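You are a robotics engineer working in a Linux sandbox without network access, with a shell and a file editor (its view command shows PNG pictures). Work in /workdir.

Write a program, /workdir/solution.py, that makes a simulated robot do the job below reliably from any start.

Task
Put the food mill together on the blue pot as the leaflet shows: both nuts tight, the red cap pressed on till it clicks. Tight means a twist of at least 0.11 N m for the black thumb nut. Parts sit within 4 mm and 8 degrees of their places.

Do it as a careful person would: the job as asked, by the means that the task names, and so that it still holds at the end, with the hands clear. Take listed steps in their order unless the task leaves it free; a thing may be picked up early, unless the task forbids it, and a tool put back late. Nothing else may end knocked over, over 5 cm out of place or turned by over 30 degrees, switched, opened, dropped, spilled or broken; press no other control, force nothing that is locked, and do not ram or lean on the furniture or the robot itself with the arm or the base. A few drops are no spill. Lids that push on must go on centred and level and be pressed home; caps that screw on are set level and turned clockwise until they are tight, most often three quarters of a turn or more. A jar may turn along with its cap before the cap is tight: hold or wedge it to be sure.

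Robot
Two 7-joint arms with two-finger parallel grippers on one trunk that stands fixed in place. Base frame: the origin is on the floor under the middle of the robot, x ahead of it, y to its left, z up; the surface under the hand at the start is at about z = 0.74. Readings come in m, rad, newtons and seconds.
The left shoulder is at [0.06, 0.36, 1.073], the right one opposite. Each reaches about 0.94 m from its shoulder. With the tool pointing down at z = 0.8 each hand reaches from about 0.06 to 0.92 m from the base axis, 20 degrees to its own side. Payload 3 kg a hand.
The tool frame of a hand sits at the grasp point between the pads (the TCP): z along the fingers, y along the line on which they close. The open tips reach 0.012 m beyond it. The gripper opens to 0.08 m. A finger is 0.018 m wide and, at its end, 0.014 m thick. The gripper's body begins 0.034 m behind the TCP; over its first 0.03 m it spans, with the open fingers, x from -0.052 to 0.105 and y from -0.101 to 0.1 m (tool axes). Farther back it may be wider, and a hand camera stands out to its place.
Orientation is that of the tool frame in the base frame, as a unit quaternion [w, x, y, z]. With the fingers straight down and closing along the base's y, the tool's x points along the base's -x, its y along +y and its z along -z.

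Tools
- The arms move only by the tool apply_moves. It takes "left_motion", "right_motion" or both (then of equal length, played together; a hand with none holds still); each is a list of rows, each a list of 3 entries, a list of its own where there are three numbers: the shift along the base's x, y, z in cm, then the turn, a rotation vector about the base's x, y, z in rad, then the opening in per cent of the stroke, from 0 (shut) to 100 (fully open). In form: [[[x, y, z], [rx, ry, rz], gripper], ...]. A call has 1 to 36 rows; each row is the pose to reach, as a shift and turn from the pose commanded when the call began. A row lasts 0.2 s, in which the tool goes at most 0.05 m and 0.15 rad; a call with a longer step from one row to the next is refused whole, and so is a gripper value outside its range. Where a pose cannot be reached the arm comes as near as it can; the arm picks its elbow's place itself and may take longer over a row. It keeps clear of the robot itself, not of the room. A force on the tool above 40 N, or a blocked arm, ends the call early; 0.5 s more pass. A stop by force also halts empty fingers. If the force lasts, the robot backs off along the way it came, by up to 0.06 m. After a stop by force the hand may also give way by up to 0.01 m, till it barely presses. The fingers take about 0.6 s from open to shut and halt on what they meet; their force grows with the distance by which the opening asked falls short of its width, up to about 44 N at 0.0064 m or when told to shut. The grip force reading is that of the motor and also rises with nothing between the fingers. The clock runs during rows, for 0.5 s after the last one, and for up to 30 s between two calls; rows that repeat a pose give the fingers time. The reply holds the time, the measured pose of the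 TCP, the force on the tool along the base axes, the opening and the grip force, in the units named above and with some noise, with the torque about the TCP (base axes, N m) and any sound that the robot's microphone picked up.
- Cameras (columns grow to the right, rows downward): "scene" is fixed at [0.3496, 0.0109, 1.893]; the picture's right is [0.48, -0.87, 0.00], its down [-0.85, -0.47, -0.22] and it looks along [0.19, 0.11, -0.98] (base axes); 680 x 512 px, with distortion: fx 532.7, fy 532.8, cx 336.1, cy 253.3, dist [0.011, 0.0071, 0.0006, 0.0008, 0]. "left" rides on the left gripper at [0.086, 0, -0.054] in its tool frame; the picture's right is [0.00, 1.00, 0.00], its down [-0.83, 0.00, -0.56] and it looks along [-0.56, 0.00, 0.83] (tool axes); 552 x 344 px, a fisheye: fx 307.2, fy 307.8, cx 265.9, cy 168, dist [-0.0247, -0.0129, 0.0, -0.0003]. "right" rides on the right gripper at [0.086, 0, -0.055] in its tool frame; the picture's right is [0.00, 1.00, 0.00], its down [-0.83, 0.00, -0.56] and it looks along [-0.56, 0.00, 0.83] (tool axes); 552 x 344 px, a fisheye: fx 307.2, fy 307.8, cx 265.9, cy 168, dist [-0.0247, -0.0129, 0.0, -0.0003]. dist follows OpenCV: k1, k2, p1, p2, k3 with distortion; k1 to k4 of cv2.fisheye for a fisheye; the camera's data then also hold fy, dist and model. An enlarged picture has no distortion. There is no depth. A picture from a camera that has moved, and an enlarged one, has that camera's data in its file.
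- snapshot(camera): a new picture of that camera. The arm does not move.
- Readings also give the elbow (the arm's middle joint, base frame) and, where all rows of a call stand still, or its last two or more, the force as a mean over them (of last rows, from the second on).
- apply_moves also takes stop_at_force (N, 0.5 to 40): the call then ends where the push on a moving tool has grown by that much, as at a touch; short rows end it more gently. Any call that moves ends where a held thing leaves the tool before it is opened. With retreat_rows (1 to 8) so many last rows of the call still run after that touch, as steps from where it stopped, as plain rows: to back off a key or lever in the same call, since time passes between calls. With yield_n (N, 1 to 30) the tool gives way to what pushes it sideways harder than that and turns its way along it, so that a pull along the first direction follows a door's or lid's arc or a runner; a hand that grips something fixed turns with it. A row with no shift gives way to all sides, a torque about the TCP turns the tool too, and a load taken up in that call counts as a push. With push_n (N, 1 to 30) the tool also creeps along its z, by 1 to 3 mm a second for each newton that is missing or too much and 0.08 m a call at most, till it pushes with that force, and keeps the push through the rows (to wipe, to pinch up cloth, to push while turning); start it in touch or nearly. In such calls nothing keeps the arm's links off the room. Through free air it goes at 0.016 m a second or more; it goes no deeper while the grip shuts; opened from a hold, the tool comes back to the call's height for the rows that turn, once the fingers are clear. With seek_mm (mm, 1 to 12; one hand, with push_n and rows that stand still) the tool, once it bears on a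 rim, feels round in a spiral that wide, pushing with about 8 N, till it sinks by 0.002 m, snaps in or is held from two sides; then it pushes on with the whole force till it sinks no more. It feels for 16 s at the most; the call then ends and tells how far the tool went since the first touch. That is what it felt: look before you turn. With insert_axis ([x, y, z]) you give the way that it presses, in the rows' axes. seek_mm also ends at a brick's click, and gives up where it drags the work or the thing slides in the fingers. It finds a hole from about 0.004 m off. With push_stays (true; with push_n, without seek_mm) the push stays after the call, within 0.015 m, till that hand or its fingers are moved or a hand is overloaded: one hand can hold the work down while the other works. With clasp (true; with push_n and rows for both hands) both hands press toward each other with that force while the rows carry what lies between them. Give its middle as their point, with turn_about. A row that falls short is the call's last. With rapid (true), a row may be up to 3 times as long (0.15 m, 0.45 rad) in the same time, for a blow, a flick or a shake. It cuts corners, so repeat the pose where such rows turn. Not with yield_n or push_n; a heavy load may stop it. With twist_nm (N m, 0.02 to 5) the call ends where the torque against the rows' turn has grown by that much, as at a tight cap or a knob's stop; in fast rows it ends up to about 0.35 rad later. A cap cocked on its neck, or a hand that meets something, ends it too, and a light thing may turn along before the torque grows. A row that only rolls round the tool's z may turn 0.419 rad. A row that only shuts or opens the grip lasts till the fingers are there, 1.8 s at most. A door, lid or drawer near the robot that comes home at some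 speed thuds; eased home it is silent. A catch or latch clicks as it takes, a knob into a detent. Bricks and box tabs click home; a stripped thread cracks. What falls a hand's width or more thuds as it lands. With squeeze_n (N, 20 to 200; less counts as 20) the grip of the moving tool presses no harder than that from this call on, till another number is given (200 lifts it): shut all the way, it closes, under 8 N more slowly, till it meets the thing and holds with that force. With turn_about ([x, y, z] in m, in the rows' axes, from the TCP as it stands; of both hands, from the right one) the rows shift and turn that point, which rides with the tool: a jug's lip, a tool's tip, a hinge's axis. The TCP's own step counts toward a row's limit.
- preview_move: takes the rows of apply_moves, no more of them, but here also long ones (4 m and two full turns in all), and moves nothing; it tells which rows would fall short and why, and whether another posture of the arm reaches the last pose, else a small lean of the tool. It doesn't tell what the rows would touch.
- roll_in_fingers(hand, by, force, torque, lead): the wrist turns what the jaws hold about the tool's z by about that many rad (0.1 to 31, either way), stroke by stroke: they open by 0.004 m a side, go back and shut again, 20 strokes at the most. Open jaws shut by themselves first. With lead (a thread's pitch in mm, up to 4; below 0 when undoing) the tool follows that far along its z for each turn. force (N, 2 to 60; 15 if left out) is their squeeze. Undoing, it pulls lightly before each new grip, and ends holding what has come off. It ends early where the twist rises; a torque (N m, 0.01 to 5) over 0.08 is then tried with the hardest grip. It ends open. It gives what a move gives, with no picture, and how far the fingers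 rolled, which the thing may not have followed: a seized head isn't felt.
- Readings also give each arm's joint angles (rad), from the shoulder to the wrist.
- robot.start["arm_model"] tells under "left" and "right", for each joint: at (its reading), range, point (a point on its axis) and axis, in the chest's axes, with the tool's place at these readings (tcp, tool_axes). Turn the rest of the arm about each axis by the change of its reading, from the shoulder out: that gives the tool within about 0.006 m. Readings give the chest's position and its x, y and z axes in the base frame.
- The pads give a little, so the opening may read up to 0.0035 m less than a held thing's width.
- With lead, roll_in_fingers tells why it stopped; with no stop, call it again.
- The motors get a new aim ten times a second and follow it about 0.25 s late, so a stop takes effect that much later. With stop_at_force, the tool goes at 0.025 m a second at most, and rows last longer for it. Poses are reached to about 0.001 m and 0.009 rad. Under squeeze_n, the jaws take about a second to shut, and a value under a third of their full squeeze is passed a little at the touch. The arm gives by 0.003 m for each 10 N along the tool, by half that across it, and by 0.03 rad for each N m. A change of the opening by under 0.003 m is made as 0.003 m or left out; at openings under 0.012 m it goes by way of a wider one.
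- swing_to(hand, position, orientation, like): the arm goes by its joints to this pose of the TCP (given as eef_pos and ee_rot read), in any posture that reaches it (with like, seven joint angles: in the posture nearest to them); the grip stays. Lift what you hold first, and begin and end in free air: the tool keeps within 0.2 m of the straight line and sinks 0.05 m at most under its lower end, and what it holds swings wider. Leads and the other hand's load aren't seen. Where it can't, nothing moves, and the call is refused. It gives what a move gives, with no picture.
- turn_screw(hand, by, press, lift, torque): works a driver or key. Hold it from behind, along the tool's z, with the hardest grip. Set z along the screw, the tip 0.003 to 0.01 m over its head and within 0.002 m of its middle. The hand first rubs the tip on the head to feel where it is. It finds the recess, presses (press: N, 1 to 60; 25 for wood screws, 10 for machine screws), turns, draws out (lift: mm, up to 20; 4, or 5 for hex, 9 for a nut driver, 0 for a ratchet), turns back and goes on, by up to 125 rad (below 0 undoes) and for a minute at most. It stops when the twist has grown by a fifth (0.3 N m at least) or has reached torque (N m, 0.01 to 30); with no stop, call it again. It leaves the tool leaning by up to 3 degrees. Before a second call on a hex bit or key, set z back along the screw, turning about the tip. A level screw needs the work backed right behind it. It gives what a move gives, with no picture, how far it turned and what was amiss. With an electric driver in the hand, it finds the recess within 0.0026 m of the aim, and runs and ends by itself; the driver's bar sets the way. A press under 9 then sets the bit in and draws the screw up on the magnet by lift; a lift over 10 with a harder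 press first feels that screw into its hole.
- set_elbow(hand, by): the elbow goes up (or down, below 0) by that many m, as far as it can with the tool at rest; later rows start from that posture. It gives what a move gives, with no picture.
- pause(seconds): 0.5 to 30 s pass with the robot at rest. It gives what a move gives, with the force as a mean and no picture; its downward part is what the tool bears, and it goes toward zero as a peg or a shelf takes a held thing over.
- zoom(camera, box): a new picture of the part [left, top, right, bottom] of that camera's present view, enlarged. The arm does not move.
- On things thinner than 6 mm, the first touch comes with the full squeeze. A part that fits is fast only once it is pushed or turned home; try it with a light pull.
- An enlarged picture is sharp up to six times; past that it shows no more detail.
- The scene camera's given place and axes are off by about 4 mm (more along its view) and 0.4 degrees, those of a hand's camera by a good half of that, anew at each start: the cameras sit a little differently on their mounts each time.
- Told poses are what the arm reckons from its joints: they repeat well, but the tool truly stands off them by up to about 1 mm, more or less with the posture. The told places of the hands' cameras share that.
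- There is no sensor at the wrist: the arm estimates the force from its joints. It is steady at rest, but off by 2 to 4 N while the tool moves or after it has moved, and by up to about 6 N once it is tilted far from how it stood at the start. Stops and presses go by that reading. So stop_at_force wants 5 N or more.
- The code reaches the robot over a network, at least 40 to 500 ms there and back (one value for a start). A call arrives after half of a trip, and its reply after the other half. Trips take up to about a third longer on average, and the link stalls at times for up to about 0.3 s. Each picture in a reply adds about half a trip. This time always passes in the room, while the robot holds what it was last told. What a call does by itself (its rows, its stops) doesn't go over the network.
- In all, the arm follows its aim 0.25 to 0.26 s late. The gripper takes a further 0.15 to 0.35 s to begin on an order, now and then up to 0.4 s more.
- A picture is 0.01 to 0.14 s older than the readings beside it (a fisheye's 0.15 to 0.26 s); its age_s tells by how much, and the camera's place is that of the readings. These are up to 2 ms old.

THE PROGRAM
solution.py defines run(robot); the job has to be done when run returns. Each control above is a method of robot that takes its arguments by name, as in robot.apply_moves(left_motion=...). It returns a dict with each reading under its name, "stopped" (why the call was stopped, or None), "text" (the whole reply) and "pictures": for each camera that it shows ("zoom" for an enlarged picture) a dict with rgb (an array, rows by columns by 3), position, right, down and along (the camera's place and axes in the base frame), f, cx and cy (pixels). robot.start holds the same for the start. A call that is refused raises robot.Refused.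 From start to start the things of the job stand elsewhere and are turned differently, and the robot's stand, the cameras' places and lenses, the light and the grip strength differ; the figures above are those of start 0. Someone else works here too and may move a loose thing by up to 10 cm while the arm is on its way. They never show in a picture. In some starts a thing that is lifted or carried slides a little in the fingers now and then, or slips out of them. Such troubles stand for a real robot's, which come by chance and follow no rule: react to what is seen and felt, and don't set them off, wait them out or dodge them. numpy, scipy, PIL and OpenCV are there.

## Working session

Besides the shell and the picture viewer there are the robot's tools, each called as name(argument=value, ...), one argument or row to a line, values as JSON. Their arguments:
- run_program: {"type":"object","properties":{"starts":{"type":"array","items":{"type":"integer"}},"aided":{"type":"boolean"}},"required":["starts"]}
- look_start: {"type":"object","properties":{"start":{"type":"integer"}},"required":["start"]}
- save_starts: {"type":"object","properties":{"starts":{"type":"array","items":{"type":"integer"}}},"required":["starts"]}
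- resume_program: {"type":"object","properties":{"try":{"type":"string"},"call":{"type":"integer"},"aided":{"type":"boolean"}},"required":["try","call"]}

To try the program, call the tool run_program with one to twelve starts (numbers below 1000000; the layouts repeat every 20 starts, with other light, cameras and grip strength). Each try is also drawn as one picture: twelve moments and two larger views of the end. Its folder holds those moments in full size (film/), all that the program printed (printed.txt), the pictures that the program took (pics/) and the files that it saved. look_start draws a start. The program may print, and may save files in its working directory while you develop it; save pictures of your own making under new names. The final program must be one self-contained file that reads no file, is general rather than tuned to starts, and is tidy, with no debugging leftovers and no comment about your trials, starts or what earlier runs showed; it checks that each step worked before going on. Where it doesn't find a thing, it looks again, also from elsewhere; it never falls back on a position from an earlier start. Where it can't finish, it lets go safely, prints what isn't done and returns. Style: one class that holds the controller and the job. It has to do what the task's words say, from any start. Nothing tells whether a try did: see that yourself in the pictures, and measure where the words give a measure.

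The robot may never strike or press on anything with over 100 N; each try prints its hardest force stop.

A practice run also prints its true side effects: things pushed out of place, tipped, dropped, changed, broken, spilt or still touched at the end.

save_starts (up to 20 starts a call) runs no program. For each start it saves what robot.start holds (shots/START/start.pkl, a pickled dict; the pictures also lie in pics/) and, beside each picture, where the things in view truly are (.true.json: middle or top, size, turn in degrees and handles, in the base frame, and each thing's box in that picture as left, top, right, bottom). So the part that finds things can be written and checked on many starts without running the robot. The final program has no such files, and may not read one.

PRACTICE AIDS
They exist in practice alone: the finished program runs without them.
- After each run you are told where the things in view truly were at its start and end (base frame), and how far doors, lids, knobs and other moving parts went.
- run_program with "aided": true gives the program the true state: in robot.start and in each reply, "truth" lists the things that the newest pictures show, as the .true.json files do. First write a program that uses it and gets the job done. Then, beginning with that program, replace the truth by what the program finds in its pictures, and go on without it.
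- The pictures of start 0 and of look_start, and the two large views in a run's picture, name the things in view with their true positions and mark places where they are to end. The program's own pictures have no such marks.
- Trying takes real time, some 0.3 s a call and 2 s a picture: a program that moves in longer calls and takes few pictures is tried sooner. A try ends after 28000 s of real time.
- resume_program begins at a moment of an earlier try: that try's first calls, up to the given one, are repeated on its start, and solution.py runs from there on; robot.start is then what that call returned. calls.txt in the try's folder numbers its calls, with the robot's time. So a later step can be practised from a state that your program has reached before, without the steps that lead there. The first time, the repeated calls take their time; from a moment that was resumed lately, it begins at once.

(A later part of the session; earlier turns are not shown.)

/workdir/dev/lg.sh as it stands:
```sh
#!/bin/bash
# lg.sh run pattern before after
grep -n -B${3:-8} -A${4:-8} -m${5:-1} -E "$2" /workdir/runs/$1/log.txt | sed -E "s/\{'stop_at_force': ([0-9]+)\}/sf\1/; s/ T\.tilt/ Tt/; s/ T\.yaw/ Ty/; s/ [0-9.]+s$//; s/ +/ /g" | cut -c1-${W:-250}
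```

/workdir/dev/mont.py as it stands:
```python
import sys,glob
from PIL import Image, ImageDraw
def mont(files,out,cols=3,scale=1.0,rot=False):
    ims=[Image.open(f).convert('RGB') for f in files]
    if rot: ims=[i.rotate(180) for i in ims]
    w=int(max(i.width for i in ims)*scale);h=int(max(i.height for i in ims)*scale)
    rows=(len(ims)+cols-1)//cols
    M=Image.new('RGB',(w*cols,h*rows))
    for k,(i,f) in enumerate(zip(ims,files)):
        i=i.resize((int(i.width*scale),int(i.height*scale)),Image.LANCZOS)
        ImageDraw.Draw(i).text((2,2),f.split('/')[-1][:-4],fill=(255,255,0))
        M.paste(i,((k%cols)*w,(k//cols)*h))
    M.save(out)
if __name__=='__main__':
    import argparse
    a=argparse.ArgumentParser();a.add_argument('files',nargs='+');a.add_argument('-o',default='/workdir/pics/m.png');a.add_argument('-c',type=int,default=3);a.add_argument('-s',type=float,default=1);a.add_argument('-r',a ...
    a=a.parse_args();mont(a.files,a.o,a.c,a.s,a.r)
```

```bash
cd /workdir && W=170 dev/lg.sh 033_start96 "crank won't" 62 3 | grep -v "fit.* crank" | head -60; W=200 dev/lg.sh 033_start88 "doesn't bear" 22 16
```

```text
249- #484 t=1172.5 l [618.3 310.9 885.9] w 0.0376 F [0.0, 0.4, -0.2] M [0.06, 0.08, 0.11] {'hand': 'left', 'by': 20, 'force': 15, 'torque': 0.2, 'lead': 1} fingers rolled
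250- #485 t=1236.4 l [617.9 310.4 882.7] w 0.0374 F [-0.3, 1.0, 0.1] M [0.0, 0.02, 0.03] {'hand': 'left', 'by': 20, 'force': 15, 'torque': 0.2, 'lead': 1} fingers rolled:
251- #486 t=1272.7 l [618.6 310. 882.1] w 0.037 F [-0.2, -0.3, -0.8] M [0.1, 0.1, -0.01] {'hand': 'left', 'by': 20, 'force': 15, 'torque': 0.2, 'lead': 1} fingers rolled:
252- #487 t=1285.0 l [619. 309.6 881.9] w 0.0359 F [-0.5, -0.5, 0.3] M [0.26, -0.04, 0.0] {'hand': 'left', 'by': 20, 'force': 15, 'torque': 0.2, 'lead': 1} fingers rolled
253-find_mill #489 t=1288.0 cpu=100
254- fit132 #493 bar on hopper q=0.94 at [550.9 238.8 859.9] moved [-1.5 0.2 -0.4] tilt 0.4 yaw -136.2 
255- fit133 #497 nut q=0.83 at [621.4 307. 867.7] moved [ 0.1 -0.9 -0.2] tilt 0.6 yaw 60.4 err [ 0.4 -1.1 -0.3] Tt 0 Ty 121.0
256- fit134 #499 nut q=0.83 at [621.4 307. 867.7] moved [-0. -0. -0.] tilt 0.5 yaw 60.6 err [ 0.4 -1.1 -0.3] Tt 0 Ty 121.0
257-install #499 t=1304.7 cpu=102 crank J [[-0.082, 0.274, 0.178], [-0.035, -0.538, -0.648]]
260-plan_transfer #504 t=1316.3 cpu=103 crank
261- -> right pitch/yaw at pick [0. 0. 0.] 80 goal (array([ 600., -160., 740.]), 0)
262-pick #504 t=1316.3 cpu=119 crank right
264- #508 t=1342.2 r [ 532.3 -118.2 784.6] w 0.0351 F [0.2, -1.2, 0.3] M [0.37, 0.06, 0.07] sf8 
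265-set_down #510 t=1345.8 cpu=119
266- #512 t=1352.6 r [ 628.5 -208. 784.3] w 0.0225 F [-1.0, -2.0, 0.5] M [0.31, -0.1, 0.15] sf6 STOP stopped in row 17 (right hand): the force on the tool changed by as m
267-release #512 t=1352.6 cpu=119
271- -> left pitch/yaw at pick [0. 0. 0.] -60 goal -47
272-pick #518 t=1361.6 cpu=121 crank left
274- #524 t=1379.6 l [ 599.9 -160. 763.3] w 0.0357 F [-0.3, 0.8, 0.6] M [-0.01, 0.03, 0.03] sf8 
275-line_up #526 t=1383.2 cpu=121 -0.813 J [[0.489, 0.99, 0.403], [-0.099, -0.517, -0.592]]
279- fit144 #533 paddle q=0.90 at [549.1 238.4 807.1] moved [-2.2 -0.7 -0.1] tilt 0.2 yaw 43.9 err [ 0.3 -0.6 0.1] Tt 0 Ty 44.0
283- fit148 #537 paddle q=0.89 at [549.1 238.5 807.1] moved [-0. 0.1 -0. ] tilt 0.3 yaw 43.9 err [ 0.3 -0.5 0.1] Tt 0 Ty 44.0
284-insert #537 t=1396.2 cpu=125 -0.813 0.0007
285- #542 t=1410.8 l [548.3 240.9 909.1] w 0.0193 F [0.0, 0.6, -1.0] M [-0.05, 0.14, -0.04] sf6 STOP stopped in row 9 (left hand): the force on the tool changed by as muc
286- #547 t=1421.8 l [547.7 240.4 908.9] w 0.0193 F [0.5, 1.3, -0.3] M [-0.07, 0.04, -0.14] sf6 STOP stopped in row 7 (left hand): the force on the tool changed by as muc
287- #552 t=1432.8 l [547.3 240.5 909.1] w 0.0193 F [0.0, 1.0, 0.1] M [-0.04, 0.1, 0.01] sf6 STOP stopped in row 6 (left hand): the force on the tool changed by as much a
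288- #557 t=1444.1 l [548.1 240.8 909. ] w 0.0193 F [0.7, 0.8, 0.4] M [0.0, 0.19, 0.03] sf6 STOP stopped in row 8 (left hand): the force on the tool changed by as much as
289- #562 t=1455.0 l [547.1 240.3 909. ] w 0.0193 F [0.0, 0.2, -0.5] M [0.0, 0.07, -0.03] sf6 STOP stopped in row 6 (left hand): the force on the tool changed by as much 
290- #565 t=1461.8 l [548.6 240.4 909.1] w 0.0193 F [0.5, 0.3, 0.7] M [-0.04, 0.11, -0.1] sf6 STOP stopped in row 7 (left hand): the force on the tool changed by as much 
291- #570 t=1473.1 l [548.1 240.2 909. ] w 0.0193 F [0.2, 0.9, 0.4] M [-0.16, 0.19, -0.12] sf6 STOP stopped in row 8 (left hand): the force on the tool changed by as much
292- #575 t=1484.0 l [548.1 240.1 909. ] w 0.0193 F [-0.1, 0.5, -0.3] M [-0.06, 0.11, 0.04] sf6 STOP stopped in row 7 (left hand): the force on the tool changed by as muc
293-line_up #576 t=1485.3 cpu=125 -0.813 J [[-0.178, 0.089, 0.415], [-0.099, -0.517, -0.592]]
297- fit152 #583 paddle q=0.82 at [549.1 238.4 807.2] moved [ 0. -0.1 0.1] tilt 0.3 yaw 43.7 err [ 0.3 -0.7 0.2] Tt 0 Ty 44.0
301- fit156 #587 paddle q=0.83 at [549.1 238.4 807.2] moved [-0.1 0. -0.1] tilt 0.3 yaw 43.9 err [ 0.3 -0.7 0.2] Tt 0 Ty 44.0
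302-insert #587 t=1496.0 cpu=128 -0.813 0.0012
303- #592 t=1510.4 l [547.6 241.1 908.9] w 0.0193 F [0.0, -0.5, 0.3] M [0.12, 0.07, 0.16] sf6 STOP stopped in row 8 (left hand): the force on the tool changed by as much 
304- #596 t=1519.2 l [547.2 241.1 909.2] w 0.0193 F [-0.3, 0.3, 1.0] M [-0.06, 0.04, 0.07] sf6 STOP stopped in row 7 (left hand): the force on the tool changed by as much
305- #600 t=1528.2 l [547.1 241.5 908.9] w 0.0193 F [0.0, -0.1, 0.9] M [0.09, 0.04, -0.03] sf6 STOP stopped in row 7 (left hand): the force on the tool changed by as much
306- #605 t=1539.3 l [547.8 242.5 909.2] w 0.0193 F [0.5, -0.3, 1.3] M [0.04, -0.01, -0.07] sf6 STOP stopped in row 7 (left hand): the force on the tool changed by as muc
307- #609 t=1548.1 l [546. 240.6 909.1] w 0.0193 F [-0.3, 0.2, 1.9] M [0.06, 0.19, -0.11] sf6 STOP stopped in row 6 (left hand): the force on the tool changed by as much 
308- #614 t=1559.3 l [548. 239.5 909.1] w 0.0193 F [0.1, 0.9, 0.1] M [0.05, 0.33, -0.02] sf6 STOP stopped in row 7 (left hand): the force on the tool changed by as much a
309- #616 t=1563.8 l [548.4 241.6 908.9] w 0.0193 F [-0.5, 1.4, 0.5] M [-0.06, 0.03, 0.15] sf6 STOP stopped in row 7 (left hand): the force on the tool changed by as much
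310- #621 t=1574.8 l [547.3 239.7 908.8] w 0.0193 F [1.1, 0.4, 0.4] M [0.01, 0.12, 0.06] sf6 STOP stopped in row 7 (left hand): the force on the tool changed by as much a
311:!! crank: the crank won't go into its place
312-recover #622 t=1576.1 cpu=128
313-set_down #622 t=1576.1 cpu=128
314- #624 t=1584.2 l [ 598.3 -156.8 763.3] w 0.0193 F [-0.9, 0.1, 0.6] M [-0.08, -0.05, 0.02] sf6 STOP stopped in row 19 (left hand): the force on the tool changed by as 
274- fit136 #572 nut q=0.90 at [597.9 157. 895.6] moved [-0. 0.2 -0.1] tilt 0.0 yaw -30.0 err [ 0.9 -0. -1.4] Tt 1 Ty -60.0
275- fit137 #572 nut q=0.90 at [597.9 157.2 895.4] moved [-0. 0.4 -0.3] tilt 0.1 yaw -30.1 err [ 0.9 0.2 -1.6] Tt 1 Ty -60.0
276- fit138 #572 nut q=0.91 at [597.9 157. 895.5] moved [-0. 0.2 -0.2] tilt 0.0 yaw -30.0 err [ 0.9 0. -1.5] Tt 1 Ty -60.0
277- fit139 #573 bar on hopper q=0.81 at [638.8 245.2 858.6] moved [-0. 0. 0.] tilt 0.6 yaw 64.8 
278- fit140 #574 stud q=0.78 at [597.8 156.2 867.4] moved [ 0.8 -0.2 0.1] tilt 0.6 yaw 64.8 
279-insert #574 t=1200.3 cpu=132 -0.524 0.0007
280- #579 t=1213.6 r [597.8 158. 889.3] w 0.0234 F [-1.9, 1.3, 1.1] M [0.0, -0.37, -0.02] sf6 
281-release #579 t=1213.6 cpu=132
282- fit141 #585 nut q=0.71 at [597. 155.6 873.4] moved [-0.7 -1.1 -0.9] tilt 0.9 yaw -30.4 err [ 0.2 -1.3 -0.6] Tt 0 Ty -60.0
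283- fit142 #585 nut q=0.72 at [596.9 155.4 873.6] moved [-0.9 -1.3 -0.7] tilt 1.5 yaw -29.8 err [-0. -1.4 -0.4] Tt 0 Ty -60.0
284-tighten #585 t=1222.6 cpu=133 nut 2
285- fit143 #589 nut q=0.58 at [597.9 155.4 873.6] moved [ 0.9 -0.2 0.2] tilt 2.0 yaw -29.6 err [ 0.8 -1.3 -0.4] Tt 0 Ty -60.0
286- fit144 #591 nut q=0.61 at [597.9 155.7 873.7] moved [0. 0.3 0.1] tilt 1.6 yaw -29.8 err [ 0.9 -1.1 -0.3] Tt 0 Ty -60.0
287- #593 t=1238.1 r [598. 156.3 888.7] w 0.039 F [0.5, 0.7, 0.4] M [-0.07, -0.17, 0.0] sf8 
288- #595 t=1302.8 r [598.4 156. 887.5] w 0.0374 F [-1.4, 1.1, 1.1] M [-0.08, -0.37, 0.06] {'hand': 'right', 'by': 20, 'force': 15, 'torque': 0.2, 'lead': 1} fingers rolled: 18.5 | strokes: 7
289- #596 t=1364.5 r [599.1 156. 885.6] w 0.0374 F [0.2, 1.5, 0.9] M [-0.07, -0.17, -0.04] {'hand': 'right', 'by': 20, 'force': 15, 'torque': 0.2, 'lead': 1} fingers rolled: 15.533 | strokes: 6
290- #597 t=1399.3 r [597.9 157.6 885.6] w 0.0369 F [-1.1, 2.4, -0.6] M [-0.32, -0.25, -0.01] {'hand': 'right', 'by': 20, 'force': 15, 'torque': 0.2, 'lead': 1} fingers rolled: 4.084 | strokes: 4 | st
291- #598 t=1411.2 r [596.7 157.4 885.9] w 0.0359 F [-2.1, 1.7, 0.1] M [0.01, -0.49, 0.01] {'hand': 'right', 'by': 20, 'force': 15, 'torque': 0.2, 'lead': 1} fingers rolled: 0.035 | strokes: 2 | stopp
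292-find_mill #600 t=1414.0 cpu=134
293- fit145 #605 bar on hopper q=0.88 at [639. 248.6 857.4] moved [ 0.2 3.4 -1.2] tilt 1.2 yaw 64.1 
294- fit146 #611 nut q=0.79 at [596.6 158.5 867.5] moved [-0.4 -1.2 2. ] tilt 1.3 yaw -29.2 err [ 0.6 -1.3 -0.5] Tt 0 Ty -90.0
295- fit147 #613 nut q=0.78 at [596.5 158.4 867.5] moved [-0.1 -0.1 0. ] tilt 1.3 yaw -29.3 err [ 0.6 -1.4 -0.5] Tt 0 Ty -90.0
296:!! nut 2: nut 2 doesn't bear on the bar
297-recover #613 t=1441.1 cpu=136
298-find_mill #613 t=1441.1 cpu=136
299- fit148 #618 bar on hopper q=0.94 at [638.5 248.6 858.7] moved [-0.5 0. 1.2] tilt 1.0 yaw 64.0 
300-install #618 t=1453.1 cpu=137 nut 2 J [[-0.209, 0.255, 0.456], [-0.489, -0.436, -0.229]]
301- fit149 #622 nut q=0.80 at [595.5 160.1 867.3] moved [-0.5 1.7 -0.2] tilt 0.8 yaw -29.3 err [-0.4 0.1 -0.7] Tt 0 Ty -90.0
302-tighten #622 t=1459.2 cpu=138 nut 2
303- fit150 #628 nut q=0.60 at [595.9 158.1 867.6] moved [ 0.5 -2.1 0.3] tilt 1.5 yaw -28.1 err [ 0.1 -1.8 -0.4] Tt 0 Ty -90.0
304- fit151 #630 nut q=0.56 at [595.9 158.1 867.6] moved [-0. 0. -0.] tilt 1.6 yaw -28.4 err [ 0.1 -1.8 -0.4] Tt 0 Ty -90.0
305- #632 t=1480.9 r [595.8 158.4 882.5] w 0.0389 F [-0.9, 2.8, 2.0] M [-0.32, -0.25, 0.01] sf8 
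306- #634 t=1495.0 r [595.9 159.2 882.8] w 0.0369 F [-2.3, 1.2, -1.4] M [-0.13, -0.4, 0.02] {'hand': 'right', 'by': 20, 'force': 15, 'torque': 0.2, 'lead': 1} fingers rolled: 0.297 | strokes: 2 | stop
307- #635 t=1506.9 r [595.2 158.8 882.9] w 0.036 F [-2.1, 0.6, -0.7] M [-0.08, -0.29, -0.06] {'hand': 'right', 'by': 20, 'force': 15, 'torque': 0.2, 'lead': 1} fingers rolled: 0.017 | strokes: 2 | sto
308-find_mill #637 t=1509.7 cpu=139
309- fit152 #642 bar on hopper q=0.86 at [637.7 248.7 858.3] moved [-0.8 0. -0.4] tilt 1.2 yaw 63.4 
310- fit153 #648 nut q=0.61 at [594.6 158.7 867.4] moved [0.5 0.1 1.2] tilt 1.2 yaw -32.5 err [ 0.8 -1.3 -0.6] Tt 0 Ty -93.0
311- fit154 #650 nut q=0.65 at [594.6 158.6 867.3] moved [-0. -0.1 -0.1] tilt 1.3 yaw -32.5 err [ 0.8 -1.3 -0.7] Tt 0 Ty -93.0
312-install #650 t=1536.6 cpu=141 crank J [[-0.656, -0.431, -0.073], [0.543, 0.824, 0.325]]
```

```bash
cd /workdir && W=170 dev/lg.sh 033_start96 "crank won't" 40 30 | grep -E "fit.* (crank|paddle)|insert|line_up" | head -30; python3 dev/mont.py runs/033_start96/fit147_crank.jpg runs/033_start96/fit155_crank.jpg runs/033_start96/fit140_crank.jpg -c 3 -s 0.8
```

```text
273- fit140 #522 crank q=0.93 at [ 599.9 -159.9 747.8] moved [-0.5 -0.1 0.3] tilt 0.4 yaw -60.5 err [-0.8 0.1 -0.1] Tt 0 Ty -60.0
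275-line_up #526 t=1383.2 cpu=121 -0.813 J [[0.489, 0.99, 0.403], [-0.099, -0.517, -0.592]]
276- fit141 #528 crank q=0.84 at [577.1 262. 923.6] moved [ 0. -0.5 -0.1] tilt 0.2 yaw -46.3 err [ 0.1 -1. -0.6] Tt 0 Ty -46.0
277- fit142 #528 crank q=0.85 at [578.7 260.5 922.2] moved [ 1.7 -2. -1.4] tilt 0.1 yaw -46.7 err [ 1.5 -2.6 -1.8] Tt 0 Ty -46.0
278- fit143 #528 crank q=0.78 at [577.8 261.2 922.8] moved [ 0.8 -1.3 -0.8] tilt 1.0 yaw -46.5 err [ 1.1 -2. -1.7] Tt 0 Ty -46.0
279- fit144 #533 paddle q=0.90 at [549.1 238.4 807.1] moved [-2.2 -0.7 -0.1] tilt 0.2 yaw 43.9 err [ 0.3 -0.6 0.1] Tt 0 Ty 44.0
280- fit145 #535 crank q=0.67 at [549.5 238.2 907.6] moved [ 0.1 -0.1 -0.1] tilt 0.1 yaw -46.5 err [-0.6 0.3 1.6] Tt 3 Ty -46.0
281- fit146 #535 crank q=0.79 at [551.5 236.3 905.6] moved [ 2.1 -2. -2. ] tilt 0.1 yaw -46.7 err [ 1.3 -1.7 -0.3] Tt 3 Ty -46.0
282- fit147 #535 crank q=0.82 at [550.6 237.4 906.3] moved [ 1.2 -0.9 -1.4] tilt 2.4 yaw -46.7 err [ 1.2 -1.3 -1. ] Tt 3 Ty -46.0
283- fit148 #537 paddle q=0.89 at [549.1 238.5 807.1] moved [-0. 0.1 -0. ] tilt 0.3 yaw 43.9 err [ 0.3 -0.5 0.1] Tt 0 Ty 44.0
284-insert #537 t=1396.2 cpu=125 -0.813 0.0007
293-line_up #576 t=1485.3 cpu=125 -0.813 J [[-0.178, 0.089, 0.415], [-0.099, -0.517, -0.592]]
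294- fit149 #578 crank q=0.75 at [574.8 262. 922.9] moved [ 0.1 -0.1 -0.1] tilt 0.4 yaw -46.3 err [ 1.9 -1.8 -0.1] Tt 3 Ty -46.0
295- fit150 #578 crank q=0.73 at [574.9 261.9 922.8] moved [ 0.2 -0.2 -0.2] tilt 0.4 yaw -46.3 err [ 2. -1.9 -0.2] Tt 3 Ty -46.0
296- fit151 #578 crank q=0.75 at [574. 262.8 923.4] moved [-0.8 0.7 0.4] tilt 3.4 yaw -46.7 err [ 1.9 -1.9 -1.3] Tt 3 Ty -46.0
297- fit152 #583 paddle q=0.82 at [549.1 238.4 807.2] moved [ 0. -0.1 0.1] tilt 0.3 yaw 43.7 err [ 0.3 -0.7 0.2] Tt 0 Ty 44.0
298- fit153 #585 crank q=0.80 at [548.7 238.2 908. ] moved [ 0.2 -0.2 0.2] tilt 0.1 yaw -46.0 err [ 1.8 -2.6 -0. ] Tt 3 Ty -46.0
299- fit154 #585 crank q=0.66 at [548. 238.9 908.2] moved [-0.6 0.5 0.4] tilt 0.1 yaw -45.9 err [ 1.1 -1.9 0.2] Tt 3 Ty -46.0
300- fit155 #585 crank q=0.77 at [545.9 241.5 909.9] moved [-2.6 3.1 2.1] tilt 4.7 yaw -46.6 err [ 0.2 -0.7 -0.5] Tt 3 Ty -46.0
301- fit156 #587 paddle q=0.83 at [549.1 238.4 807.2] moved [-0.1 0. -0.1] tilt 0.3 yaw 43.9 err [ 0.3 -0.7 0.2] Tt 0 Ty 44.0
302-insert #587 t=1496.0 cpu=128 -0.813 0.0012
319- fit158 #635 crank q=0.91 at [ 598.6 -156.2 748. ] moved [-1.5 3.8 2. ] tilt 0.2 yaw -60.6 err [-0.2 -0.3 0.1] Tt 0 Ty -60.0
320- fit159 #635 crank q=0.91 at [ 598.6 -156.2 748. ] moved [-1.5 3.8 2. ] tilt 0.2 yaw -60.6 err [-0.2 -0.3 0.1] Tt 0 Ty -60.0
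321-plan_fitting #635 t=1606.3 cpu=130 crank
324- fit160 #637 crank q=0.81 at [ 598.8 -155.2 747.8] moved [ 0.1 1. -0.2] tilt 0.4 yaw -60.8 err [-0.1 0.7 -0. ] Tt 0 Ty -60.0
326-line_up #641 t=1622.0 cpu=131 2.338 J [[-0.41, -0.449, -0.304], [0.618, 0.494, -0.248]]
327- fit161 #644 crank q=0.63 at [524. 212.6 922.8] moved [-0.6 -0.6 -0.5] tilt 0.1 yaw 133.5 err [ 1.1 -0.4 0.8] Tt 3 Ty 134.0
328- fit162 #644 crank q=0.62 at [518.9 218.1 918.1] moved [-5.7 5. -5.3] tilt 0.1 yaw 133.2 err [-3.9 5.2 -3.9] Tt 3 Ty 134.0
329- fit163 #644 crank q=0.70 at [523.9 213.2 922.4] moved [-0.6 -0. -1. ] tilt 4.7 yaw 133.5 err [-0.3 1.4 -2.1] Tt 3 Ty 134.0
330- fit164 #649 paddle q=0.86 at [550. 238.8 807.2] moved [ 1. 0.9 -0. ] tilt 0.4 yaw 43.9 err [ 0.8 -0. 0.2] Tt 0 Ty 44.0
```

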